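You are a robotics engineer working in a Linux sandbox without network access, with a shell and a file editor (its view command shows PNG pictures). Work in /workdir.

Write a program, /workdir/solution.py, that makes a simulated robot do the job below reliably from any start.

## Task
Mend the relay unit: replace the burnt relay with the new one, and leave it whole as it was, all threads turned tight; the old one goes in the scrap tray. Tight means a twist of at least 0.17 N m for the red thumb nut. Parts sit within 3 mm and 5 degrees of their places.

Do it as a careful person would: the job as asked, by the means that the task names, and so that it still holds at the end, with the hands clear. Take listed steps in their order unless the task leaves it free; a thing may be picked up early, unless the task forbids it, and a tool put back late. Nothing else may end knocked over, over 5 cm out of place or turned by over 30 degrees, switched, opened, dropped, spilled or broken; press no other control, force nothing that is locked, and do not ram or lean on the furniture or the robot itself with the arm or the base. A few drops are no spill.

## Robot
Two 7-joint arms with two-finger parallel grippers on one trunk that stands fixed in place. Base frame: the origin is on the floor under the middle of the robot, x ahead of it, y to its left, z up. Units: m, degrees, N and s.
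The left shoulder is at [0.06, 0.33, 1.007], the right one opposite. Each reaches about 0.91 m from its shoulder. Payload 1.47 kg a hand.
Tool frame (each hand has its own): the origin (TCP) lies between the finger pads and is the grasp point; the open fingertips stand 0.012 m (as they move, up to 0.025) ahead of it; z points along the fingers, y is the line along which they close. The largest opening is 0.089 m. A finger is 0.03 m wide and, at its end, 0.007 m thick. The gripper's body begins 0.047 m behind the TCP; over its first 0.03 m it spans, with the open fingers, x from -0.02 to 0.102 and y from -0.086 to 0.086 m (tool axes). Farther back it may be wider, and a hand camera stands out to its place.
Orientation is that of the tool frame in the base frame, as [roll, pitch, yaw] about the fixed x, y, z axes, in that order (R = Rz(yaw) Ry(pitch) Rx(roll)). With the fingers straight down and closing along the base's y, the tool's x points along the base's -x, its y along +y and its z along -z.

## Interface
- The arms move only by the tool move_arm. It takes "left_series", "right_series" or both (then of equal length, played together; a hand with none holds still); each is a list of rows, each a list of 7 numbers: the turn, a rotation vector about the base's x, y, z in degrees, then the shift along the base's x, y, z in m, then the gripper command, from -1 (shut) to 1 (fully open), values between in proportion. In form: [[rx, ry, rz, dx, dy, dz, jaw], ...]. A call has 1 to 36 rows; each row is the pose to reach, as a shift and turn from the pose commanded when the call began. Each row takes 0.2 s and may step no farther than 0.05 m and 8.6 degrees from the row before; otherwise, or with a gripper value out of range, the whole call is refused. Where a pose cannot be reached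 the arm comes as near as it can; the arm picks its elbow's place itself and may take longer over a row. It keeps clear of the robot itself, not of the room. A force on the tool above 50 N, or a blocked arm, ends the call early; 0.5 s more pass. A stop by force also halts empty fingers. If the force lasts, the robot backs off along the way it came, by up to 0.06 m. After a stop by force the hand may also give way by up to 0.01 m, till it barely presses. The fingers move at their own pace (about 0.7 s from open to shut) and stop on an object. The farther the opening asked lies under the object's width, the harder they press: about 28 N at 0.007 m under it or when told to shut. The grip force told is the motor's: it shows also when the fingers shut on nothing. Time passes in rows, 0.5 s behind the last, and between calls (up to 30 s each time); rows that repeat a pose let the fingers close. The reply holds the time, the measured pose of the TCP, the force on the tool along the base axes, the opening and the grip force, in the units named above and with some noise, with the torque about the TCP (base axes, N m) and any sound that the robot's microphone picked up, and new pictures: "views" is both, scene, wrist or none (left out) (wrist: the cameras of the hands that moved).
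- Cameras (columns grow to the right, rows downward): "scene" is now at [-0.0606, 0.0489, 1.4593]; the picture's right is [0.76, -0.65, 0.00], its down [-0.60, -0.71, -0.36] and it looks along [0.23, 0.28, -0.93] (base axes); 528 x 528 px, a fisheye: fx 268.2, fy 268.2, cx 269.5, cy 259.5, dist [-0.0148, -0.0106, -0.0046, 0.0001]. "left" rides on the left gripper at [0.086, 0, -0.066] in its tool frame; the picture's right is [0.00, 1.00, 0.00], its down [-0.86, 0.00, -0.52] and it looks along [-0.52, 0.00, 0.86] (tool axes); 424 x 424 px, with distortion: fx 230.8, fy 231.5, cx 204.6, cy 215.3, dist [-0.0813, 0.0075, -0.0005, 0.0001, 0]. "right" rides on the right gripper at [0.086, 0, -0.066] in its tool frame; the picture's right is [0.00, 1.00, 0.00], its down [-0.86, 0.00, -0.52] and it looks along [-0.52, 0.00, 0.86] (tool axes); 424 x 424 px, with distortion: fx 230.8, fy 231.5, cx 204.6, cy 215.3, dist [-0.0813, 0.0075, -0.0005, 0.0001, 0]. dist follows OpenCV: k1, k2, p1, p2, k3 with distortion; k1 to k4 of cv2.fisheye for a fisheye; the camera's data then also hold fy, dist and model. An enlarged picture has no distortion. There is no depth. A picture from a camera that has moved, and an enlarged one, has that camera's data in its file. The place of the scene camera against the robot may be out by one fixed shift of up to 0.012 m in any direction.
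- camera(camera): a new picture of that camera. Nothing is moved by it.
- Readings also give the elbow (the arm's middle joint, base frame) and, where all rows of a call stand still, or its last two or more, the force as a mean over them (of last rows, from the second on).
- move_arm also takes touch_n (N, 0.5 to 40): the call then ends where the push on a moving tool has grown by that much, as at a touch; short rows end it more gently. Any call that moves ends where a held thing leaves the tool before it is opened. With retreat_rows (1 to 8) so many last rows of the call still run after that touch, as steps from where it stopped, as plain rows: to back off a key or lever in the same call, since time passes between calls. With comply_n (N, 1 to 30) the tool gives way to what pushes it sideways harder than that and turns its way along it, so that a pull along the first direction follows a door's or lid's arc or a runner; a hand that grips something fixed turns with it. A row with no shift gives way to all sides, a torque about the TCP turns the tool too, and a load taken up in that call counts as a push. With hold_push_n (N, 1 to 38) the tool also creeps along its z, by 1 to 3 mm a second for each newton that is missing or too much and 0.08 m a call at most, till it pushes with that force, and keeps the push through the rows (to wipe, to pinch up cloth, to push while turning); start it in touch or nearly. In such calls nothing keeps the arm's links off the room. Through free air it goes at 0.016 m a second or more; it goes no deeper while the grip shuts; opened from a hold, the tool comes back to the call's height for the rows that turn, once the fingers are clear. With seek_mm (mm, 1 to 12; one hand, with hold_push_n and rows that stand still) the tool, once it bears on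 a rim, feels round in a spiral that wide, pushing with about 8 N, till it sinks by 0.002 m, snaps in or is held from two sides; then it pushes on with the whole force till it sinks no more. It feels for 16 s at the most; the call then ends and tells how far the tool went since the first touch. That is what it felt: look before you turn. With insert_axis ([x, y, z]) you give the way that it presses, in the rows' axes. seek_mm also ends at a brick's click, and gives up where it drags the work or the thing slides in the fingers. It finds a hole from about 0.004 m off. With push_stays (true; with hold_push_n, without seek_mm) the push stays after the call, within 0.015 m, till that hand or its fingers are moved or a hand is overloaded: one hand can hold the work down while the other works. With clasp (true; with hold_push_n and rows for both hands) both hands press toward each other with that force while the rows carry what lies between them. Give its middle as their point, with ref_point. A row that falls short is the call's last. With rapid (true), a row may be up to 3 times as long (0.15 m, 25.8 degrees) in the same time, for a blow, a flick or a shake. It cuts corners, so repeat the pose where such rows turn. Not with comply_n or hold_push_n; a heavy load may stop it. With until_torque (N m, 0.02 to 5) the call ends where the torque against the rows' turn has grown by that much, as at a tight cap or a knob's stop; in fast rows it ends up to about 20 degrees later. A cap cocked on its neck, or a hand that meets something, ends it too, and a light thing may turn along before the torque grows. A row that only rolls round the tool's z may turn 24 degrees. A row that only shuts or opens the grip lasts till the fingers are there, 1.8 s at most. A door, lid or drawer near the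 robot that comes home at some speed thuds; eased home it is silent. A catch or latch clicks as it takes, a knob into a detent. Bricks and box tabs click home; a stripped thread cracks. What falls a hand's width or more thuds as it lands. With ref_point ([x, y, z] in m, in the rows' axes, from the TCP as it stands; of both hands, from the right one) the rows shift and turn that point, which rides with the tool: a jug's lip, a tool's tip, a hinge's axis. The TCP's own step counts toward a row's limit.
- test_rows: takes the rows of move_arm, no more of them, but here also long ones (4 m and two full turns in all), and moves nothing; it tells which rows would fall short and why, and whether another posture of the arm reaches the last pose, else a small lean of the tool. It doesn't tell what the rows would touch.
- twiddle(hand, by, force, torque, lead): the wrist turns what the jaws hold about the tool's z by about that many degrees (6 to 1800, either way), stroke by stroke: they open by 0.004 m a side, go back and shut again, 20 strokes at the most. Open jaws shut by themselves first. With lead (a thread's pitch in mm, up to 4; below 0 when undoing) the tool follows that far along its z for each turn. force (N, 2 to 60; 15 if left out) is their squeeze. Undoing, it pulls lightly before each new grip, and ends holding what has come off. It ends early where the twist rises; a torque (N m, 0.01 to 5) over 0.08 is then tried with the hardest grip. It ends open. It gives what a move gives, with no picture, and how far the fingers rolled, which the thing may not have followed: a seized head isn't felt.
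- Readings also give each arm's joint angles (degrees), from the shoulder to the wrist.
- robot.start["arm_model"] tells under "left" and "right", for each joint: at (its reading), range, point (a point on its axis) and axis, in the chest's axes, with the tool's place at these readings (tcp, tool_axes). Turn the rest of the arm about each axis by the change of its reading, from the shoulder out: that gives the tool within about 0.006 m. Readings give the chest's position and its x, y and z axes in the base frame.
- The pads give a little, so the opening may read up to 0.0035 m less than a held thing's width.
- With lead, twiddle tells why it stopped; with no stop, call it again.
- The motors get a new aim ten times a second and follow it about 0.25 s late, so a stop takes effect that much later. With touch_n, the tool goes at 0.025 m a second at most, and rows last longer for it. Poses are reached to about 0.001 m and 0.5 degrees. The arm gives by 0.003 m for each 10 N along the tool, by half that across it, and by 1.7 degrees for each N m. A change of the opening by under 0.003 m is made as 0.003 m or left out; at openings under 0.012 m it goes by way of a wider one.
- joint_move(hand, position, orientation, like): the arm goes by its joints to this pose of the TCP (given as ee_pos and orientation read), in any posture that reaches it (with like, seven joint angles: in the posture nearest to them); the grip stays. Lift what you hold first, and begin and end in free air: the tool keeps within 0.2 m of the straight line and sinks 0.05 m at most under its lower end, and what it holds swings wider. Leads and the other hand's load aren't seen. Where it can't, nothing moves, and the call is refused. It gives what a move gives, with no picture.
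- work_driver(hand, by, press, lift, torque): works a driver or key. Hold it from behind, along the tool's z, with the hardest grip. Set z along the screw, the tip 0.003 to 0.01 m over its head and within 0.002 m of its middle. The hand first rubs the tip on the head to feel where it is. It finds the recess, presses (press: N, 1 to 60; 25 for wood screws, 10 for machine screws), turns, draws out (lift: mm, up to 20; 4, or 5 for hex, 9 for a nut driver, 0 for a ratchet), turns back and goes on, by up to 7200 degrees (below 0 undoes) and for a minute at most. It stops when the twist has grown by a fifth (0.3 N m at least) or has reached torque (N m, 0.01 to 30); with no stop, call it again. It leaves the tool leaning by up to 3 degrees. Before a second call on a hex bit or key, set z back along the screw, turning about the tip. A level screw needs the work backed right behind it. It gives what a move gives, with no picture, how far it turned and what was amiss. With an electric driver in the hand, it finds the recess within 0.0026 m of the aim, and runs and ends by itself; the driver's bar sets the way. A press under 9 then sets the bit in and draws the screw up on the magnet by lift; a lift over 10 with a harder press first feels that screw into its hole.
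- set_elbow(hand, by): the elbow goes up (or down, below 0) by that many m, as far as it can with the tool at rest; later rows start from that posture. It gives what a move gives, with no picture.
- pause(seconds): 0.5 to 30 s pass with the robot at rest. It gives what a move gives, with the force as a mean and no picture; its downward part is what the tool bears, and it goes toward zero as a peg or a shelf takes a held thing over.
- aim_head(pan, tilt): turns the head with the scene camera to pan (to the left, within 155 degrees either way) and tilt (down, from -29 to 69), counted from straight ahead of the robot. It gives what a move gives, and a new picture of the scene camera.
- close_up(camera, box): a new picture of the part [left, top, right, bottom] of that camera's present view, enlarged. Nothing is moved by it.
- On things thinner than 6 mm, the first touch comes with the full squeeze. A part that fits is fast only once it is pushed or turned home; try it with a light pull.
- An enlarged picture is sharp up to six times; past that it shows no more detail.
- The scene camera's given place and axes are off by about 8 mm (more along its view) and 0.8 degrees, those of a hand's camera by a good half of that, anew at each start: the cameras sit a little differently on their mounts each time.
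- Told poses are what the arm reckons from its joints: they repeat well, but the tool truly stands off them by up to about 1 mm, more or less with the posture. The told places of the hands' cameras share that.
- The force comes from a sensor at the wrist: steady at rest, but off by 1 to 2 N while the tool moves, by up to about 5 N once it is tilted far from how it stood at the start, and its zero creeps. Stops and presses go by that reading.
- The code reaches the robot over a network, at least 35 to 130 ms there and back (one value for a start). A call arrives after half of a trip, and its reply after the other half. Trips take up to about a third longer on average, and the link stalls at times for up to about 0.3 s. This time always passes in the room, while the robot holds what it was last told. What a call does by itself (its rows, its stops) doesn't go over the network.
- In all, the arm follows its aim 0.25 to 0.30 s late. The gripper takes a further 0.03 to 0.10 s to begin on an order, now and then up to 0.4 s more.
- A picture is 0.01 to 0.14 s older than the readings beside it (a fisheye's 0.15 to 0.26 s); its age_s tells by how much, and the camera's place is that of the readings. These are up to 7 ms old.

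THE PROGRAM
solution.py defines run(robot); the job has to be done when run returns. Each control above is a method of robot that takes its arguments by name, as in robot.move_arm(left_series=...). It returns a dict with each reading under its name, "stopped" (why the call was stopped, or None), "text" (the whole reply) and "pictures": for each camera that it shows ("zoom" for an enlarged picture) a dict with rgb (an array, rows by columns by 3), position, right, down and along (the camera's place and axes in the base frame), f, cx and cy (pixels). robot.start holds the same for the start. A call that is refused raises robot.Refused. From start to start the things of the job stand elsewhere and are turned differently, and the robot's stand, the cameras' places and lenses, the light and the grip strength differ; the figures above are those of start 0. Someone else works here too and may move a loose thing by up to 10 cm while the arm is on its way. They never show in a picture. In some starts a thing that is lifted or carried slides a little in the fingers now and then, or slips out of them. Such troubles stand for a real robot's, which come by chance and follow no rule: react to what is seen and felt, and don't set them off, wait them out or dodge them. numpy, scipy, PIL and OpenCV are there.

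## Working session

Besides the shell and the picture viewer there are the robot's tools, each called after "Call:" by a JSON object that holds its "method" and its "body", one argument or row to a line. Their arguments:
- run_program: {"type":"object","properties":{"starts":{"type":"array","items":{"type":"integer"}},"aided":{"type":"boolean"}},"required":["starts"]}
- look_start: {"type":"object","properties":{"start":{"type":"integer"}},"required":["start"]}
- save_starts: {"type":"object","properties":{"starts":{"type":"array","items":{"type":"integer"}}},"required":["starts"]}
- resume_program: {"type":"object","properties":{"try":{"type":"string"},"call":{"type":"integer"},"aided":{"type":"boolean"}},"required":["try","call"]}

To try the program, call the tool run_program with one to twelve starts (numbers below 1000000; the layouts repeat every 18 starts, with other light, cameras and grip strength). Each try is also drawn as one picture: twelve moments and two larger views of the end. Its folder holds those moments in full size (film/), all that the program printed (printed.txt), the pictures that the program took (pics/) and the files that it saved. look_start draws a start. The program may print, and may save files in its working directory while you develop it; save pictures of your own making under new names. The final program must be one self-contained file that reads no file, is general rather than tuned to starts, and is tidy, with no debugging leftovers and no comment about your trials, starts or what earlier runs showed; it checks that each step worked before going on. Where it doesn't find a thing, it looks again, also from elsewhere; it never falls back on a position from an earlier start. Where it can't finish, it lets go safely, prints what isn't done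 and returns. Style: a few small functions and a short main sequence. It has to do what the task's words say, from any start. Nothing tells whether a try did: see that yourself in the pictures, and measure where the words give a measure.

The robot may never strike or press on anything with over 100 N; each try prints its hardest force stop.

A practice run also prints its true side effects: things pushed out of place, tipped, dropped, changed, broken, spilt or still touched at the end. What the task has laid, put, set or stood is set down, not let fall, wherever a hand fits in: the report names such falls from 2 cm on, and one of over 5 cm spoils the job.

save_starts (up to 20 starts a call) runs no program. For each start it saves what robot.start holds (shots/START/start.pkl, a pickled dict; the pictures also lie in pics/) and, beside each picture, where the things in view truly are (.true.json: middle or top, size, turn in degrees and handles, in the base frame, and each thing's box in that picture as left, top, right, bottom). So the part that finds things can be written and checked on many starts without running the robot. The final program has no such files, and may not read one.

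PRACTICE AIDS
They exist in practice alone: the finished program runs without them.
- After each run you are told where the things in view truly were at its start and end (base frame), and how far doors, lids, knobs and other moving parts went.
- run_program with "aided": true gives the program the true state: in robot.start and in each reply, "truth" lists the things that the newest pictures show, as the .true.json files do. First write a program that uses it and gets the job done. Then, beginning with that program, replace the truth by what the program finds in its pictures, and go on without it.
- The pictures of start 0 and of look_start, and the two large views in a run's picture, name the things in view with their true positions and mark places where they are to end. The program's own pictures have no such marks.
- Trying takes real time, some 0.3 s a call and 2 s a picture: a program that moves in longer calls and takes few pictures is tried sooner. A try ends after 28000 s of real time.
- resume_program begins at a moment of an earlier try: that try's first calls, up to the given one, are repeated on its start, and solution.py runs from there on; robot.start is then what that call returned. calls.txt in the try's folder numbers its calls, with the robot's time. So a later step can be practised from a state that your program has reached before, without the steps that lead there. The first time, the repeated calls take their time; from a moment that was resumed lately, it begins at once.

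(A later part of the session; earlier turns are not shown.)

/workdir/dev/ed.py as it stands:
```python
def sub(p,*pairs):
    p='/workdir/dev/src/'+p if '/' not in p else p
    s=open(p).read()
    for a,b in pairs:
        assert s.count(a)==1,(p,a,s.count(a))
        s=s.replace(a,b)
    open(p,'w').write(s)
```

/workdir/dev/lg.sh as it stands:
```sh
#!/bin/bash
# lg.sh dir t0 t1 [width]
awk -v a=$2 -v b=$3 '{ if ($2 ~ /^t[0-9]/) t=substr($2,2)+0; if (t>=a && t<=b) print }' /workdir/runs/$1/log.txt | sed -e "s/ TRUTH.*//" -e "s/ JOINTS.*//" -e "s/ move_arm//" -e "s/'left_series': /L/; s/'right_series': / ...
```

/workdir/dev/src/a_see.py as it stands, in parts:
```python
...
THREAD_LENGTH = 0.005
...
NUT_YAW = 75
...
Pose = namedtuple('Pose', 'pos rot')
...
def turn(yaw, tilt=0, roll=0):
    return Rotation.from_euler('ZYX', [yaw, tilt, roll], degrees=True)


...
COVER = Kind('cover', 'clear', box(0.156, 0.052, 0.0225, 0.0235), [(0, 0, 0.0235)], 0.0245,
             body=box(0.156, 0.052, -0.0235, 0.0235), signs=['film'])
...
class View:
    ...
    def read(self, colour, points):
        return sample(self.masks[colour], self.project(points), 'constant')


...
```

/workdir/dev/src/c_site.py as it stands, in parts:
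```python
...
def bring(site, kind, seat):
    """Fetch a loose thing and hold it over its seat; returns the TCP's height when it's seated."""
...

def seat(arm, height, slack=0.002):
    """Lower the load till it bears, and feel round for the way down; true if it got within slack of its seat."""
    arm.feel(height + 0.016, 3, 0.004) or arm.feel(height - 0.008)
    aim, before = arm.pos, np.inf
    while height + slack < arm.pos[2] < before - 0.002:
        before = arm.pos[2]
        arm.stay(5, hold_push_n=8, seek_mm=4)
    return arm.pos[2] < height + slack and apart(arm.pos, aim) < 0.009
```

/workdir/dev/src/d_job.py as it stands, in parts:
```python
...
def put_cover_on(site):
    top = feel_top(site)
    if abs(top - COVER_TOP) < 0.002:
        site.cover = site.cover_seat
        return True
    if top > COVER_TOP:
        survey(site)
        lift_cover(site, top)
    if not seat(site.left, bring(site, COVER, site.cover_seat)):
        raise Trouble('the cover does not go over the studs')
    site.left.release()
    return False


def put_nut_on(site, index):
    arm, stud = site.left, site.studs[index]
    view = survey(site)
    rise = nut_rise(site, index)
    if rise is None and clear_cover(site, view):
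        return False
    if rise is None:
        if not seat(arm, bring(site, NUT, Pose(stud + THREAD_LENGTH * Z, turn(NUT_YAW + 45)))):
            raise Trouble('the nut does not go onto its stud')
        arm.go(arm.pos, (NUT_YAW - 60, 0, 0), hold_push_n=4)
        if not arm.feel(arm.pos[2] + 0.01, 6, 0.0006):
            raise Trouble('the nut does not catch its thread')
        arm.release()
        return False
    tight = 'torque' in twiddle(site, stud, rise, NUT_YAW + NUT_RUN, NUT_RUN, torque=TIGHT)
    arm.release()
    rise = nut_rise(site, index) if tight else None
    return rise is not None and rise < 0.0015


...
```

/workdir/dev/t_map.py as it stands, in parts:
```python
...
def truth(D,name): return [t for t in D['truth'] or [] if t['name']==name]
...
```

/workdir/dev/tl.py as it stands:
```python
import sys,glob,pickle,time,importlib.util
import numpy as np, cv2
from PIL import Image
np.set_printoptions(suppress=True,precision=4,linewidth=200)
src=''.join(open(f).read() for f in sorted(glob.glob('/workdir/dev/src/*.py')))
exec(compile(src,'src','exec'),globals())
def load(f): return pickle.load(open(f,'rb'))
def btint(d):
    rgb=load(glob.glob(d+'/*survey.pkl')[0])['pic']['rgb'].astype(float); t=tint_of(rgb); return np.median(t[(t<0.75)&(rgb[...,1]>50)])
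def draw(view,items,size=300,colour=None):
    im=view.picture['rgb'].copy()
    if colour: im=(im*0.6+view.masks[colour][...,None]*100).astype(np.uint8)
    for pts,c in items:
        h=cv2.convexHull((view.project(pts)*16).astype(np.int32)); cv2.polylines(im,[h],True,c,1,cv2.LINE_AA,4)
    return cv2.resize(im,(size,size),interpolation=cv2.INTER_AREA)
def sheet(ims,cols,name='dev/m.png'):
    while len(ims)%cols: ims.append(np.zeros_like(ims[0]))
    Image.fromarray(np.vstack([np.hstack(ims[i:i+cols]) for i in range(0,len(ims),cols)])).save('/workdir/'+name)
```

```bash
cd /workdir; cat > dev/t_cov.py <<'E'
from t_map import *
import re
for d in sys.argv[1:]:
    L=open(d+'/log.txt').read().split('\n')
    for i,l in enumerate(L):
        if '# bring cover' in l:
            j=max(k for k in range(i) if '# fit cover' in L[k]); b=max(k for k in range(i) if '# best_pose cover' in L[k])
            n=int(L[j-1].split()[0]); D=load(f'{d}/{n:04d}_pick.pkl'); t=truth(D,'clear relay cover')
            if not t: continue
            t=t[0]
            def P(l):
                m=re.search(r'P\((\[.*?\]),yaw (-?\d+),tip \d+\),([\d.]+)',l); return ((np.array(eval(m[1]))-t['centre'])[:2]*1e3).round(1), round((int(m[2])-t['yaw']+90)%180-90), m[3][:4]
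            s=[k for k in range(i,len(L)) if '# seat' in L[k]]
            s=s[0] if s else i
            print(d[5:],t['centre'][:2],'inspect',*P(L[b]),'pick',*P(L[j]),'seeks',sum('seek_mm' in x for x in L[i:s]),L[s].split()[-1], re.findall(r'first touch: (\[.*?\])',' '.join(L[i:s])))
E
python3 dev/t_cov.py runs/019_* runs/015_* runs/014_start14
```

```text
019_start64 [0.41, 0.28] inspect [ 0.2 -0.8] 0 0.60 pick [ 0.3 -0.6] 0 0.61 seeks 0 True []
019_start65 [0.522, 0.447] inspect [-0.6  0.8] 0 0.56 pick [-1.7 -0.3] 0 0.53 seeks 0 True []
019_start66 [0.511, 0.28] inspect [ 1.3 -0.2] 0 0.62 pick [ 1.5 -0.6] 0 0.59 seeks 0 True []
019_start67 [0.461, 0.28] inspect [ 0.  -0.5] 0 0.64 pick [-0.1 -0.7] 0 0.59 seeks 0 True []
019_start68 [0.409, 0.33] inspect [-0.5 -1.2] 0 0.61 pick [-0.7 -0.7] 0 0.62 seeks 0 True []
019_start69 [0.511, 0.379] inspect [-0.3 -0.3] 0 0.54 pick [-0.3 -0.1] 0 0.58 seeks 0 True []
019_start70 [0.46, 0.381] inspect [-0.2 -0.8] 0 0.61 pick [-0.2 -1.3] 0 0.59 seeks 0 True []
019_start71 [0.421, 0.281] inspect [ 1.  -0.4] 0 0.64 pick [ 0.6 -0.3] 0 0.62 seeks 1 True ['[-0.0009, -0.0001, -0.0103]']
019_start72 [0.4, 0.25] inspect [0.  0.2] 0 0.55 pick [-0.2  0.5] 0 0.56 seeks 0 True []
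019_start73 [0.461, 0.33] inspect [0.2 0.8] 0 0.63 pick [0.1 1. ] 0 0.61 seeks 1 False ['[0.0002, -0.0011, -0.0007]']
019_start73 [0.492, 0.1] inspect [0.5 1.5] 0 0.60 pick [0.4 1.3] 0 0.62 seeks 0 True []
019_start74 [0.42, 0.29] inspect [0.7 0.6] 0 0.61 pick [0.5 0.5] 0 0.59 seeks 1 False ['[-0.001, 0.0004, -0.0009]']
019_start77 [0.409, 0.28] inspect [-0.4  0.2] 0 0.63 pick [-0.3  0.5] 0 0.62 seeks 0 True []
015_start13 [0.461, 0.28] inspect [ 0.1 -2.1] 0 0.60 pick [ 0.2 -2. ] 0 0.56 seeks 0 True []
015_start39 [0.439, 0.311] inspect [-0.5 -0.4] 0 0.60 pick [-0.4 -0.5] 0 0.58 seeks 0 True []
015_start4 [0.51, 0.28] inspect [ 0.9 -0.7] 0 0.61 pick [ 0.9 -0.9] 0 0.59 seeks 0 True []
015_start41 [0.42, 0.28] inspect [0.5 0.5] 0 0.62 pick [ 0.5 -0.5] 0 0.59 seeks 1 True ['[-0.0005, 0.0003, -0.001]']
015_start44 [0.456, 0.282] inspect [-0.9 -0.1] -1 0.62 pick [-0.8  0.3] -1 0.64 seeks 0 True []
015_start45 [0.51, 0.28] inspect [ 1.  -1.6] 0 0.58 pick [ 1.1 -1.5] 0 0.57 seeks 0 True []
015_start48 [0.459, 0.291] inspect [-1.4 -0.2] 0 0.61 pick [-1.6  0. ] 0 0.58 seeks 0 True []
015_start51 [0.444, 0.424] inspect [ 0.7 -0.6] 0 0.59 pick [ 0.9 -1.2] 0 0.58 seeks 1 True ['[-0.0006, -0.0014, -0.0006]']
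014_start14 [0.41, 0.23] inspect [ 1.3 -0.6] 0 0.57 pick [ 0.8 -0.6] 0 0.56 seeks 1 False ['[-0.0008, -0.0025, -0.0013]']
```

```bash
cd /workdir; dev/lg.sh 019_start73 895 945 330 | grep -v "^ *# \(fit\|plan\)"; dev/lg.sh 019_start74 880 922 330| grep -v "^ *# \(fit\|plan\)"; grep -h solve_mount runs/019_start7{3,4}/log.txt
```

```text
299 t896.1 jaws<grip<take<pick {L1} [0.4607,0.331,0.7872] [90,0,0] gap 0.0521 F[-0.3,0.5,0.5]
300 t897.3 feel<take<pick<bring {L3,touch_n: 8} [0.4614,0.3314,0.7953] [90,0,0] gap 0.0521 F[-0.3,0.2,-0.4]
301 t902.4 travel<bring<put_cover_on {L22} [0.6008,0.1514,0.878] [90,0,0] gap 0.0521 F[-0.4,0.3,-0.4]
      # bring cover -> 0.8072
302 t906.0 feel<seat<put_cover_on {L14,touch_n: 3} [0.6008,0.1513,0.8225] [90,0,0] gap 0.0521 F[-0.5,0.4,-0.5]
303 t909.1 feel<seat<put_cover_on {L25,touch_n: 2.5} [0.6005,0.1514,0.8133] [90,0,0] gap 0.0521 F[-0.6,0.5,0.3] || stopped in row 12 touch
304 t926.3 seat<put_cover_on {L5,hold_push_n: 8,seek_mm: 4} [0.6008,0.15,0.8125] [90,0,0] gap 0.0521 F[-7.5,3.7,10.2] || the left tool went since the first touch: [0.0002,-0.0011,-0.0007]
      # seat  -> False
      # PRINT the cover does not go over the studs; looking again
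305 t927.8 feel<let_go {L4,touch_n: 8} [0.6007,0.1498,0.8213] [90,0,0] gap 0.0521 F[-2.8,1.7,-1.3]
306 t932.1 travel<put<set_down<let_go {L18} [0.4909,0.1007,0.813] [90,0,0] gap 0.0521 F[-0.1,0.2,-0.5]
307 t933.8 feel<put<set_down<let_go {L5,touch_n: 4} [0.4914,0.1004,0.7971] [90,0,0] gap 0.0521 F[-0.2,0.5,-0.1]
308 t935.3 feel<put<set_down<let_go {L25,touch_n: 2.5} [0.4918,0.1,0.7963] [90,0,0] gap 0.0521 F[-1.0,0.5,1.8] || stopped in row 4 touch
309 t936.3 jaws<release<put<set_down {L1} [0.4908,0.0996,0.7959] [90,0,0] gap 0.0645 F[-0.1,0.2,0.6]
310 t937.4 release<put<set_down<let_go {L2} [0.4906,0.1004,0.8315] [90,0,0] gap 0.0645 F[-0.4,0.4,0.3]
311 t939.7 travel<feel_top<put_cover_on {L8} [0.5997,0.1515,0.8737] [90,0,0] gap 0.0 F[-0.4,0.2,0.4]
312 t942.1 feel<feel_top<put_cover_on {L9,touch_n: 2.5} [0.5999,0.1514,0.8464] [90,0,0] gap 0.0 F[-0.2,0.2,0.6]
299 t884.0 travel<bring<put_cover_on {L23} [0.6006,0.1008,0.8791] [90,0,0] gap 0.052 F[-0.2,-0.3,-1.0]
      # bring cover -> 0.8080
300 t887.4 feel<seat<put_cover_on {L14,touch_n: 3} [0.6004,0.1005,0.8239] [90,0,0] gap 0.052 F[-0.2,-0.3,-1.0]
301 t890.7 feel<seat<put_cover_on {L25,touch_n: 2.5} [0.6006,0.1005,0.8139] [90,0,0] gap 0.052 F[-0.2,-0.2,-0.1] || stopped in row 14 touch
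302 t907.9 seat<put_cover_on {L5,hold_push_n: 8,seek_mm: 4} [0.5997,0.1008,0.8131] [92,0,-1] gap 0.0528 F[8.8,9.6,4.1] || the left tool went since the first touch: [-0.001,0.0004,-0.0009]
      # seat  -> False
      # PRINT the cover does not go over the studs; looking again
303 t909.0 feel<let_go {L4,touch_n: 8} [0.5996,0.1009,0.8132] [92,0,-1] gap 0.0528 F[1.0,-0.3,-1.2] || stopped in row 3 touch
304 t910.1 jaws<release<let_go {L1} [0.5994,0.1007,0.8133] [92,0,-1] gap 0.0648 F[-0.1,-0.4,-0.2]
305 t911.2 release<let_go {L2} [0.5994,0.1006,0.8484] [92,0,-1] gap 0.0648 F[-0.2,-0.3,-0.1]
306 t913.2 travel<feel_top<put_cover_on {L5} [0.5999,0.0992,0.8743] [90,0,0] gap 0.0 F[-0.2,-0.3,-0.2]
307 t915.7 feel<feel_top<put_cover_on {L9,touch_n: 2.5} [0.5999,0.0996,0.8475] [90,0,0] gap 0.0 F[-0.2,0.0,-0.3]
308 t920.1 feel<feel_top<put_cover_on {L32,touch_n: 2} [0.5998,0.0993,0.8317] [90,0,0] gap 0.0 F[-0.2,-0.3,0.4] || stopped in row 19 touch
309 t920.9 feel_top<put_cover_on {L1} [0.5995,0.1004,0.8506] [90,0,0] gap 0.0 F[-0.6,-0.1,0.2]
      # feel_top  -> 0.0672
      # solve_mount  -> ([-0.0097, -0.0054, -0.0028, 0.0054, 0.0026, 0.0057],([0.6004, 0.218, 0.8134],[0.6005, 0.0842, 0.8134]))
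      # solve_mount  -> ([0.0021, 0.0012, -0.0025, -0.0002, -0.0, -0.0005],([0.6005, 0.167, 0.814],[0.6002, 0.0331, 0.814]))
```

```bash
cd /workdir; grep -E "^(29[0-9]|31[0-9]|32[0-9]) .*TRUTH" runs/019_start73/log.txt | sed -e 's/ close_up.*TRUTH//' -e 's/relay \[0.6, [^;]*;//g' | cut -c1-330; dev/lg.sh 019_start73 960 990 200 | grep -E "grip|seat|#"
```

```text
292 t885.0 look<inspect<find<make_ready clear relay cover [0.461, 0.33, 0.764] -90.0 0;    red thumb nut [0.53, 0.28, 0.747] -43.0 0; red thumb nut [0.54, 0.031, 0.747] -63.0 0; burnt relay [0.653, 0.393, 0.762] -90.0 0; scrap tray [0.65, 0.395, 0.751] -93.0 0
294 t887.1 look<inspect<find<make_ready clear relay cover [0.461, 0.33, 0.764] -90.0 0;    red thumb nut [0.53, 0.28, 0.747] -43.0 0; red thumb nut [0.54, 0.031, 0.747] -63.0 0; burnt relay [0.653, 0.393, 0.762] -90.0 0; scrap tray [0.65, 0.395, 0.751] -93.0 0
296 t889.8 look<pick<bring<put_cover_on clear relay cover [0.461, 0.33, 0.764] -90.0 0;    red thumb nut [0.53, 0.28, 0.747] -43.0 0; red thumb nut [0.54, 0.031, 0.747] -63.0 0; burnt relay [0.653, 0.393, 0.762] -90.0 0; scrap tray [0.65, 0.395, 0.751] -93.0 0
317 t953.2 look<survey<find<make_ready clear relay cover [0.492, 0.1, 0.764] -90.0 0;    red thumb nut [0.53, 0.28, 0.747] -43.0 0; red thumb nut [0.54, 0.031, 0.747] -63.0 0; burnt relay [0.653, 0.393, 0.762] -90.0 0; scrap tray [0.65, 0.395, 0.751] -93.0 0
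321 t959.6 look<inspect<find<make_ready clear relay cover [0.492, 0.1, 0.764] -90.0 0;    red thumb nut [0.53, 0.28, 0.747] -43.0 0; red thumb nut [0.54, 0.031, 0.747] -63.0 0; burnt relay [0.653, 0.393, 0.762] -90.0 0; scrap tray [0.65, 0.395, 0.751] -93.0 0
323 t961.7 look<inspect<find<make_ready clear relay cover [0.492, 0.1, 0.764] -90.0 0;    red thumb nut [0.53, 0.28, 0.747] -43.0 0; red thumb nut [0.54, 0.031, 0.747] -63.0 0; burnt relay [0.653, 0.393, 0.762] -90.0 0; scrap tray [0.65, 0.395, 0.751] -93.0 0
325 t964.2 look<pick<bring<put_cover_on clear relay cover [0.492, 0.1, 0.764] -90.0 0;    red thumb nut [0.53, 0.28, 0.747] -43.0 0; red thumb nut [0.54, 0.031, 0.747] -63.0 0; burnt relay [0.653, 0.393, 0.762] -90.0 0; scrap tray [0.65, 0.395, 0.751] -93.0 0
      # best_pose cover -> (P([0.4925,0.1015,0.7629],yaw 90,tip 0),0.6081)
      # plan_grasp cover -> G(left,[0.0,0.0,24.5],[90.0,0.0,0.0],0.070)
      # fit cover -> (P([0.4924,0.1013,0.7629],yaw 90,tip 0),0.6226)
328 t970.2 jaws<grip<take<pick {L1} [0.4925,0.1012,0.7872] [90,0,0] gap 0.0521 F[-0.6,0.4,1.2]
      # bring cover -> 0.8072
331 t978.6 feel<seat<put_cover_on {L14,touch_n: 3} [0.6006,0.1509,0.8231] [90,0,0] gap 0.0521 F[-0.2,0.4,-0.4]
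332 t983.0 feel<seat<put_cover_on {L25,touch_n: 2.5} [0.6004,0.1506,0.8074] [90,0,0] gap 0.0521 F[-0.2,0.3,0.6] || stopped in row 19 touch
      # seat  -> True
```

```bash
cd /workdir/dev; python3 - <<'E'
from ed import sub
sub('d_job.py',
("seat(site.left, bring(site, COVER, site.cover_seat))","seat(site.left, bring(site, COVER, site.cover_seat), 0.008)"),
("Pose(stud + THREAD_LENGTH * Z, turn(NUT_YAW + 45))))","Pose(stud + THREAD_LENGTH * Z, turn(NUT_YAW + 45))), 0.002)"))
sub('c_site.py',("def seat(arm, height, slack=0.002):","def seat(arm, height, slack):"))
E
cd ..; grep -c -i crack runs/01[2-9]*/log.txt | grep -v ':0'; grep -h "twiddle<put_nut_on twiddle" runs/019_start64/log.txt | grep stopped | sed 's/ JOINTS.*//' | cut -c1-520; grep -h "twiddle<put_nut_on twiddle" runs/019_*/log.txt runs/015_*/log.txt | grep -o "stopped.*JOINTS" | sed -E 's/[0-9]+ degrees/N degrees/g; s/[0-9]+ strokes/N strokes/' | cut -c1-160 | sort | uniq -c | sort -rn | head; grep -h "nut_rise  -> [-0-9]" runs/019_*/log.txt | awk '{print $4}' | sort -n | uniq -c | tr '\n' ' '
```

```text
342 t1109.4 twiddle<put_nut_on twiddle {'by': 225, 'force': 30, 'lead': 0.8, 'torque': 0.25} [0.5502, 0.1676, 0.8386] [-81, 0, 0] gap 0.036 F[0.4, -1.5, -0.4] || fingers rolled: 46.0 | strokes: 2 | stopped: the twist at the wrist rose to the torque asked for
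414 t1365.3 twiddle<put_nut_on twiddle {'by': 225, 'force': 30, 'lead': 0.8, 'torque': 0.25} [0.5501, 0.0333, 0.8361] [-85, 0, 0] gap 0.0371 F[0.6, -1.1, -0.7] || fingers rolled: 40.0 | strokes: 2 | stopped: the twist at the wrist rose to the torque asked for
     37 stopped: the twist at the wrist rose to the torque asked for JOINTS
      1 -0.0007       1 -0.0004       1 -0.0003       4 -0.0002       9 -0.0001       4 -0.0000       4 0.0000       8 0.0001       8 0.0002       6 0.0003       1 0.0004       1 0.0007       3 0.0043       3 0.0044       3 0.0045       4 0.0046       6 0.0047       3 0.0048       1 0.0049       1 0.0051 
```

```bash
cd /workdir; wc -l dev/src/*.py; cat dev/build.sh; cat dev/src/a_see.py
```

```text
  322 dev/src/a_see.py
  141 dev/src/b_arm.py
  395 dev/src/c_site.py
  252 dev/src/d_job.py
 1110 total
#!/bin/bash
# build.sh final | build.sh [drops dict]
cd /workdir
if [ "$1" = final ]; then cat dev/src/*.py > solution.py; else cat dev/src/*.py dev/wrap.py > solution.py; [ -n "$1" ] && echo "_DROPS = $1" >> solution.py; fi
python3 -m py_compile solution.py && python3 -m pyflakes solution.py 2>/dev/null | grep -v "_sys\|_pickle" ; wc -l solution.py
"""Mend the relay unit: nuts off, cover off, swap the relay, cover on, nuts tight.

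Places are in metres in the base frame, angles in degrees. A hand's attitude is (yaw, tilt, roll):
at (0, 0, 0) its fingers point down and close along y, and its camera is on the robot's side.
"""
import itertools
from collections import namedtuple

import cv2
import numpy as np
from scipy import ndimage, optimize
from scipy.spatial import ConvexHull
from scipy.spatial.transform import Rotation

X, Y, Z = np.eye(3)
BENCH = 0.74                # rough height of the bench; the true one is found by touch
BENCH_COLOUR = np.array([80, 135, 132])
STUD_SPACING = 0.134
SOCKET_SPACING = 0.042
NUT_LEVEL = 0.074           # heights over the bench on the whole unit: the parts' middles, and their tops
COVER_LEVEL, COVER_TOP = 0.0435, 0.067
RELAY_LEVEL, RELAY_TOP = 0.0475, 0.06
THREAD_LENGTH = 0.005
PITCH_MM = 0.8
TIGHT = 0.25                # N m
WIDEST = 0.0889
FINGERTIP = 0.0245          # ahead of the TCP when shut
WORK_YAW = 90               # the fingers close across the unit
NUT_YAW = 75
NUT_RUN = 225               # tightening farther at one go winds the wrist up and swings the elbow toward the wall
TIP_YAW, TIP_TILT = 255, 65     # the attitude in which the hand leaves a thing that it has stood up
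NEAREST_HIGH = 0.48         # a high left hand nearer than this brings the elbow back toward the wall
RIGHT_REST = (0.4, -0.45)
LOOKOUTS = [(-0.12, 0.05, 0.35, 0), (0, -0.08, 0.28, 60), (0.02, 0.15, 0.28, 110)]      # from the unit, and yaw

Pose = namedtuple('Pose', 'pos rot')
Grasp = namedtuple('Grasp', 'arm offset attitude opening')


class Trouble(Exception):
    """A step went wrong; another try may put it right."""


# ---------------------------------------------------------------- shapes

def turn(yaw, tilt=0, roll=0):
    return Rotation.from_euler('ZYX', [yaw, tilt, roll], degrees=True)


def heading(vector):
    return np.degrees(np.arctan2(vector[1], vector[0]))


def wrapped(angle):
    return (angle + 180) % 360 - 180


def tipped(pose):
    """The angle between a thing's top and straight up."""
    return np.degrees(np.arccos(np.clip(pose.rot.apply(Z)[2], -1, 1)))


def yaw_of(pose):
    """The heading of a thing's x axis; if it lies tipped, that of its top."""
    return heading(pose.rot.apply(Z if 20 < tipped(pose) < 160 else X))


def apart(a, b):
    return np.linalg.norm((a - b)[:2])


def at_height(point, z):
    return np.array([point[0], point[1], z])


def placed(points, pose):
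    return pose.rot.apply(points) + pose.pos


def local(points, pose):
    return pose.rot.inv().apply(points - pose.pos)


def box(length, width, low, high):
    return np.array(list(itertools.product((-length / 2, length / 2), (-width / 2, width / 2), (low, high))))


def cylinder(radius, low, high):
    return np.array([[radius * np.cos(a), radius * np.sin(a), z]
                     for a in np.linspace(0, 2 * np.pi, 20, endpoint=False) for z in (low, high)])


def grown(corners, margin):
    return (corners[:, None] + cylinder(margin, 0, 0)[::4]).reshape(-1, 3)


def filled(corners, spacing=0.006):
    """A grid of points that fills the box round the corners."""
    axes = [np.linspace(a, b, int(np.ceil((b - a) / spacing)) + 1) for a, b in zip(corners.min(0), corners.max(0))]
    return np.array(list(itertools.product(*axes)))


class Kind:
    """A kind of thing, in its own frame: z is up when it is fitted, and the fingers close along y.

    corners: its convex coloured part; foot: the colour and points of what stands out under that;
    body: the corners of all of it; rests: the ways it can lie, as (tilt, roll, height of its middle);
    grip: how far over its middle the TCP holds it; lines: the directions along which it is well held;
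    signs: the colours that give it away in a picture, the surest first.
    """

    def __init__(self, name, colour, corners, rests, grip=0, lines=(Y,), body=None, foot=None, signs=None):
        self.name, self.colour, self.corners, self.rests, self.grip = name, colour, corners, rests, grip
        self.lines, self.foot, self.signs = np.array(lines), foot, signs or [colour]
        self.body = corners if body is None else body
        self.width, self.radius = np.ptp(self.body[:, 1]), np.linalg.norm(self.body, axis=1).max()
        self.hull = ConvexHull(corners)
        self.coloured = (self.hull.equations[:, 2] > -0.9) | (foot is None or foot[0] == colour)

    def outline(self, view, pose):
        """The edges round the coloured faces in view: pixels of start, end and the inner side, and their weights.

        A face that is seen nearly edge on counts only in part.
        """
        eye = local(view.eye, pose)
        shown = np.clip(self.hull.equations @ np.append(eye, 1) / (0.1 * np.linalg.norm(eye)), 0, 1) * self.coloured
        steps = shown[:, None] - shown[self.hull.neighbors]
        face, corner = np.nonzero(steps > 1e-6)
        pixels = view.project(placed(self.corners, pose))
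        start, end, inner = (pixels[self.hull.simplices[face, (corner + k) % 3]] for k in (1, 2, 0))
        return start, end, inner, steps[face, corner] * np.linalg.norm(end - start, axis=1)

    def askew(self, direction):
        """How badly it is held along a direction, in degrees; by its two ends counts as 20."""
        along_lines, along_z = np.degrees(np.arccos(np.clip([np.abs(self.lines @ direction).max(), abs(direction[2])], 0, 1)))
        return min(along_lines, along_z + 20)


def relay(name, colour, *signs):
    return Kind(name, colour, box(0.0274, 0.0274, -0.0112, 0.0124), [(0, 0, 0.0245), (90, 0, 0.014), (180, 0, 0.0125)],
                0.0175, (X, Y), box(0.028, 0.028, -0.0245, 0.0125),
                ('yellow', filled(box(0.014, 0.014, -0.023, -0.015), 0.003)), signs)


NEW, BURNT = relay('new relay', 'orange', 'vivid', 'island'), relay('burnt relay', 'sooty', 'sooty', 'island')
KEY_BAR = filled(box(0.01, 0.002, 0.0125, 0.0125), 0.001) - 0.0087 * Y
NUT_HEAD = cylinder(0.0121, -0.002, 0.007)
NUT = Kind('nut', 'red', NUT_HEAD, [(0, 0, 0.007), (35, 0, 0.009), (90, 0, 0.012), (180, 0, 0.007)], 0.0215,
           [turn(yaw).apply(X) for yaw in range(0, 180, 5)], np.vstack([NUT_HEAD, cylinder(0.006, -0.007, -0.007)]),
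           ('red', cylinder(0.0045, -0.006, -0.004)))
COVER = Kind('cover', 'clear', box(0.156, 0.052, 0.0225, 0.0235), [(0, 0, 0.0235)], 0.0245,
             body=box(0.156, 0.052, -0.0235, 0.0235), signs=['film'])
TRAY = Kind('tray', 'yellow', box(0.107, 0.087, -0.011, 0.011), [(0, 0, 0.011)])


# ---------------------------------------------------------------- seeing

def tint_of(rgb):
    return 2 * (rgb[..., 0] + 1.0) / (rgb[..., 1] + 2.0 + rgb[..., 2])


def white_balance(rgb):
    """The gains that give the bench in a wide picture its true colour."""
    teal = rgb[..., 0] < 0.8 * rgb[..., 1:].min(axis=2)
    return BENCH_COLOUR / np.median(rgb[teal], axis=0) if teal.mean() > 0.05 else 1


def unclipped(rgb):
    """Orange that is too bright for the camera looks yellow; this gives it back its red."""
    red, green, blue = np.moveaxis(rgb.astype(float), 2, 0)
    return np.dstack([np.maximum(red, (red > 250) * (2 * green - blue)), green, blue])


def colour_masks(rgb):
    """Images from 0 to 1. The clear cover shows only by making the teal bench less teal."""
    rgb = cv2.GaussianBlur(rgb.astype(np.float32), (0, 0), 0.9)
    hue, saturation, value = np.moveaxis(cv2.cvtColor(rgb, cv2.COLOR_RGB2HSV), 2, 0)
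    hue = (hue + 90) % 360 - 90
    tint, warmth = tint_of(rgb) - tint_of(BENCH_COLOUR), rgb[..., 0] - rgb[..., 2]
    masks = {'red': (hue > -25) & (hue < 13) & (saturation > 0.35) & (warmth > 15),
             'orange': (hue > 14) & (hue < 41) & (saturation > 0.3),
             'vivid': (hue > 14) & (hue < 42) & (saturation > 0.45) & (warmth > 60),
             'yellow': (hue > 39) & (hue < 80) & (saturation > 0.35),
             'sooty': ndimage.binary_fill_holes((hue > 5) & (hue < 39) & (warmth > 5) & (warmth < 60) & (value < 125)),
             'teal': (hue > 140) & (hue < 215) & (tint < 0.06),
             'pale': (tint > 0.2) & (saturation < 0.3) & (value > 75),
             'film': (tint > 0.06) & (tint < 0.24) & (value > 50),
             'clear': np.clip((tint + 0.02) / 0.17, 0, 1),
             'bright': value / 255}
    masks['island'] = ndimage.binary_fill_holes(masks['teal']) & ~masks['teal'] & ~masks['red']
    return {name: mask.astype(np.float32) for name, mask in masks.items()}


def sample(image, pixels, outside='nearest'):
    return ndimage.map_coordinates(image, [pixels[..., 1], pixels[..., 0]], order=1, mode=outside)


def opened(mask, span):
    return cv2.morphologyEx(np.uint8(mask > 0.5), cv2.MORPH_OPEN, np.ones((span, span))) > 0


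def paint(image, pixels, value):
    return cv2.fillConvexPoly(image, cv2.convexHull(np.int32(np.round(pixels))), float(value))


class View:
    """A picture's camera, corrected by the measured error of its mount, and the picture's colour masks."""

    def __init__(self, picture, mount, masks=None):
        self.picture, self.masks = picture, masks
        told = np.array([picture['right'], picture['down'], picture['along']])
        self.axes = Rotation.from_rotvec(mount[:3]).as_matrix() @ told
        self.eye = picture['position'] + mount[3:] @ told
        self.focal = picture['f']
        self.centre = np.array([picture['cx'], picture['cy']])

    def project(self, points):
        seen = (points - self.eye) @ self.axes.T
        return self.centre + self.focal * seen[..., :2] / np.maximum(seen[..., 2:], 0.01)

    def onto(self, pixels, z):
        rays = (pixels - self.centre) / self.focal @ self.axes[:2] + self.axes[2]
        return self.eye + rays * (z - self.eye[2]) / np.minimum(rays[..., 2:], -0.01)

    def behind(self, points, z):
        """The places at a height that lie in line with the points."""
        return self.onto(self.project(points), z)

    def scale(self, point):
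        """Pixels per metre at a point."""
        return self.focal / max((point - self.eye) @ self.axes[2], 0.01)

    def read(self, colour, points):
        return sample(self.masks[colour], self.project(points), 'constant')


def outline_match(image, outline, reach):
    """How much more the image holds just inside an outline than just outside it, from -1 to 1."""
    start, end, inner, weights = outline
    normals = (end - start)[:, ::-1] * [1, -1] / (np.linalg.norm(end - start, axis=1)[:, None] + 1e-9)
    inward = reach * normals * np.sign(np.sum(normals * (inner - start), axis=1))[:, None]
    points = start + (end - start) * np.linspace(0.04, 0.96, 12)[:, None, None]
    inside, outside = sample(image, np.array([points + inward, points - inward]))
    return (inside - outside).mean(axis=0) @ weights / (weights.sum() + 1e-9)


def matcher(kind, views, point, reach):
    """A function that rates a pose near the point by its outline in the views, blurred by reach."""
    pixels = [max(reach * view.scale(point), 1.5) for view in views]
    images = [cv2.GaussianBlur(view.masks[kind.colour], (0, 0), 0.6 * size) for view, size in zip(views, pixels)]
    return lambda pose: np.mean([outline_match(image, kind.outline(view, pose), size)
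                                 for view, image, size in zip(views, images, pixels)])


def fit(kind, views, pose, shifts, turns=(), reaches=(0.004, 0.002, 0.001)):
    """Shift and turn a pose along the given axes till the thing's outline lies on the pictures'."""
    shifts, turns = np.reshape(shifts, (-1, 3)), np.reshape(turns, (-1, 3))

    def moved(step):
        return Pose(pose.pos + step[:len(shifts)] @ shifts,
                    Rotation.from_rotvec(step[len(shifts):] @ turns / kind.radius) * pose.rot)

    for reach in reaches:
        match = matcher(kind, views, pose.pos, reach)
        simplex = reach * np.eye(len(shifts) + len(turns) + 1)[:, 1:]
        best = optimize.minimize(lambda step: -match(moved(step)), simplex[0], method='Nelder-Mead',
                                 options={'initial_simplex': simplex, 'xatol': reach / 30, 'fatol': 1, 'maxfev': 200})
        pose = moved(best.x)
    return pose, -best.fun


def blobs(kind, view, level, allowed=1, sign=None):
    """Places at that height where the picture has a patch of the kind's sign and about its size."""
    size = np.sort(np.ptp(kind.body, axis=0))
    span = int(np.clip(0.25 * size[0] * view.scale(view.onto(view.centre, level)), 2, 15))
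    mask = opened(view.masks[sign or kind.signs[0]] * allowed, span)
    _, _, stats, middles = cv2.connectedComponentsWithStats(np.uint8(mask))
    points = view.onto(middles[1:], level)
    shares = [area / (size[1] * size[2] * view.scale(p) ** 2) for area, p in zip(stats[1:, cv2.CC_STAT_AREA], points)]
    return [point for point, share in zip(points, shares) if 0.15 < share < 4]


def centred(kind, view, point, pose):
    """The pose, shifted at its height so that its outline lies round the point in the picture."""
    start, end, _, weights = kind.outline(view, pose)
    if weights.sum() == 0:
        return pose
    middle = np.average((start + end) / 2, axis=0, weights=weights)
    return Pose(view.onto(view.project(pose.pos) + view.project(point) - middle, pose.pos[2]), pose.rot)


def over_tray(view, point):
    return view.read('yellow', point + cylinder(0.028, 0, 0)).mean() > 0.5


def foot_bonus(kind, views, pose):
    """A part's body looks alike from several sides; its blades or its collar tell how it lies."""
    if kind.foot is None or over_tray(views[0], pose.pos):
        return 0
    colour, points = kind.foot[0], placed(kind.foot[1], pose)
    return np.mean([0.4 * view.read(colour, points) - 0.2 * view.read('teal', points) for view in views])


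def best_pose(kind, views, point, floor=None):
    """The pose of a thing seen at the point, and how well it fits: resting on a floor, or else in any way."""
    reach = np.clip(kind.radius / 8, 0.004, 0.008)
    match, results = matcher(kind, views, point, reach), []
    for tilt, roll, height in kind.rests:
        pos = point if floor is None else views[0].behind(point, floor + height)
        for side in (0, 90, 180, 270) if tilt % 180 else (0, 90):
            guesses = [centred(kind, views[0], point, Pose(pos, turn(side + yaw, tilt, roll))) for yaw in range(0, 90, 10)]
            freedom = ([X, Y, Z], [X, Y, Z]) if floor is None else ([X, Y], [Z])
            pose, score = fit(kind, views, max(guesses, key=match), *freedom, (reach, 0.002, 0.001))
            results.append((score + foot_bonus(kind, views, pose), score, pose))
    _, score, pose = max(results, key=lambda result: result[0])
    return (keyed(views[0], pose) if kind is NEW and tipped(pose) < 20 else pose), score


def keyed(view, pose):
    """An upright relay's pose, turned by the dark bar on its top that shows which way it plugs in."""
    poses = [Pose(pose.pos, pose.rot * turn(yaw)) for yaw in (0, 90, 180, 270)]
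    return min(poses, key=lambda turned: view.read('bright', placed(KEY_BAR, turned)).mean())
```

```bash
cd /workdir; cat dev/src/b_arm.py
```

```text
# ---------------------------------------------------------------- moving

class Arm:
    """One arm with its hand and camera.

    pose: as measured; pos and attitude: as commanded; load: the kind it holds; held: its pose in the hand.
    """

    DOWN = Rotation.from_euler('y', 180, degrees=True)

    def __init__(self, robot, side):
        self.robot, self.side = robot, side
        self.sign = 1 if side == 'left' else -1
        self.shoulder = np.array([0.06, 0.33 * self.sign, 1.007])
        self.opening, self.load, self.held = WIDEST, None, None
        self.mount, self.gains = np.zeros(6), white_balance(robot.start['pictures'][side]['rgb'])
        self.note(robot.start)
        self.first_pose, self.first_view = self.pose, View(robot.start['pictures'][side], self.mount)

    def note(self, reply, aim=None):
        """Take in the readings after a call that was to end at the aim; returns why it stopped, or ''."""
        rot = Rotation.from_euler('xyz', reply[self.side + '_orientation'], degrees=True) * self.DOWN
        self.pose, self.gap = Pose(np.array(reply[self.side + '_ee_pos']), rot), reply[self.side + '_finger_gap']
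        stopped = reply['stopped'] or ''
        off = 0 if stopped or aim is None else np.linalg.norm(aim.pos - self.pose.pos)
        self.pos, rot = aim if 0 < off < 0.004 else self.pose
        self.attitude = rot.as_euler('ZYX', degrees=True)
        wound = heading(self.pos - self.shoulder) + self.sign * (reply[self.side + '_joint angles'][6] + 180)
        self.attitude[0] = wound + wrapped(self.attitude[0] - wound)
        if self.load and (self.gap < 0.004 or 'left the tool' in stopped):
            name, self.load = self.load.name, None
            raise Trouble(f'the {name} slipped out of the fingers')
        if off > 0.015:
            raise Trouble(f'the {self.side} arm fell short')
        return stopped

    def play(self, rows, **options):
        """One call through rows of (x, y, z, yaw, tilt, roll)."""
        jaw, back = 2 * min(self.opening / WIDEST, 1) - 1, turn(*self.attitude).inv()
        series = [[*(turn(*row[3:]) * back).as_rotvec(degrees=True), *(row[:3] - self.pos), jaw] for row in rows]
        reply = self.robot.move_arm(**{self.side + '_series': np.array(series).tolist()}, **options)
        return self.note(reply, None if 'hold_push_n' in options else Pose(rows[-1][:3], turn(*rows[-1][3:])))

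    def stay(self, rows=1, **options):
        return self.play([np.append(self.pos, self.attitude)] * rows, **options)

    def follow(self, route, step=0.03, **options):
        """Go through waypoints (x, y, z, yaw, tilt, roll) in rows no longer than step; a repeated one is a short halt."""
        route = np.vstack([np.append(self.pos, self.attitude), route])
        legs = np.diff(route, axis=0)
        costs = np.maximum(np.linalg.norm(legs[:, :3], axis=1) / step, np.abs(legs[:, 3:]).sum(axis=1) / 7.5)
        marks = np.append(0, np.cumsum(np.where(costs > 0, costs, 1)))
        stops = np.linspace(0, marks[-1], int(np.ceil(marks[-1])) + 1)[1:]
        rows = np.transpose([np.interp(stops, marks, column) for column in route.T])
        most = 22 if np.ptp(route[:, 3]) > 160 else 36
        for part in np.array_split(rows, -(-len(rows) // most)):
            stopped = self.play(part, **options)
            if stopped and not options:
                raise Trouble(f'the {self.side} arm was stopped: {stopped}')
            if stopped:
                return stopped
        return ''

    def go(self, pos, attitude=None, **options):
        return self.follow([np.append(pos, self.attitude if attitude is None else attitude)], **options)

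    def swing(self, pos, yaw):
        """Go by the joints to a posture with the elbow straight over the arm, away from the walls."""
        if abs(self.gap - self.opening) > 0.003:
            self.stay()
        bearing = self.sign * heading(pos - self.shoulder)
        like = [-bearing, 10, 0, 110, 0, 60, self.sign * yaw - bearing - 180]
        reply = self.robot.joint_move(hand=self.side, position=pos.tolist(), orientation=[180, 0, yaw - 180],
                                      like=np.array(like).tolist())
        if self.note(reply, Pose(pos, turn(yaw))):
            raise Trouble(f'the {self.side} arm was stopped')

    def feel(self, z, force=2.5, step=0.001):
        """Go straight up or down to that height; true if something stopped the hand before."""
        return bool(self.go(at_height(self.pos, z), step=step, touch_n=force))

    def jaws(self, opening):
        self.opening, self.load = opening, None
        self.stay()

    def grip(self, kind, pose):
        self.jaws(0)
        if self.gap < 0.004:
            raise Trouble(f'the fingers missed the {kind.name}')
        self.load, self.held = kind, Pose(local(pose.pos, self.pose) * [1, 0, 1], self.pose.rot.inv() * pose.rot)

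    def release(self):
        self.jaws(self.opening or self.gap + 0.012)
        self.go(self.pos + 0.035 * Z)
        if self.attitude[1] > 25:
            self.go(self.pos + 0.03 * Z, (self.attitude[0], 0, 0))

    def look(self, point=None, size=0.04):
        """An undistorted picture: the whole view, or the part within size of a point."""
        first = self.first_view
        frame = np.array(first.picture['rgb'].shape[1::-1])
        middle, half = frame / 2, frame.min() / 2
        if point is not None:
            point = placed(local(point, self.pose), self.first_pose)
            off = first.project(point) - first.centre
            off *= 1 + first.picture['dist'][0] * min(off @ off / first.focal ** 2, 2)
            half = np.clip(size * first.scale(point), 36, half)
            middle = np.clip(first.centre + off, half, frame - half)
        corners = np.append(middle - half, middle + half).astype(int).tolist()
        picture = self.robot.close_up(camera=self.side, box=corners)['pictures']['zoom']
        if point is None:
            self.gains = white_balance(picture['rgb'])
        return View(picture, self.mount, colour_masks(self.gains * unclipped(picture['rgb'])))

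    def overreach(self, pos, attitude):
        """By how much a pose lies beyond the arm's easy reach."""
        wrist = pos + 0.247 * turn(*attitude).apply(Z) - self.shoulder
        return np.hypot(np.hypot(*wrist[:2]) - 0.076, wrist[2]) - 0.635

    def within_reach(self, pos, attitude=(0, 0, 0)):
        inward = (self.shoulder - pos) * [1, 1, 0]
        while self.overreach(pos, attitude) > -0.01:
            pos = pos + 0.01 * inward
        return pos

    def wound(self, pos, yaw):
        """The nearest yaw that the wrist can take at that place, within its one turn."""
        stop = heading(pos - self.shoulder)
        return stop + self.sign * np.clip(self.sign * (yaw - stop) % 360, 14, 346)

    def shape(self, opening, loaded=False):
        """Points on the underside of the hand and the wrist, and of the load if asked, from the TCP."""
        slabs = [box(0.032, opening + 0.016, -0.0255, -0.0255), box(0.032, opening + 0.03, -0.008, -0.008),
                 box(0.034, opening + 0.08, 0.02, 0.02), box(0.122, 0.044, 0.047, 0.077) - 0.041 * X,
                 box(0.07, 0.1, 0.07, 0.07), box(0.11, 0.11, 0.11, 0.11) + 0.01 * X, box(0.1, 0.1, 0.2, 0.2)]
        points = [filled(slab) for slab in slabs]
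        if loaded and self.load:
            points.append(placed(filled(self.load.body, 0.01), self.held))
        return np.vstack(points)
```

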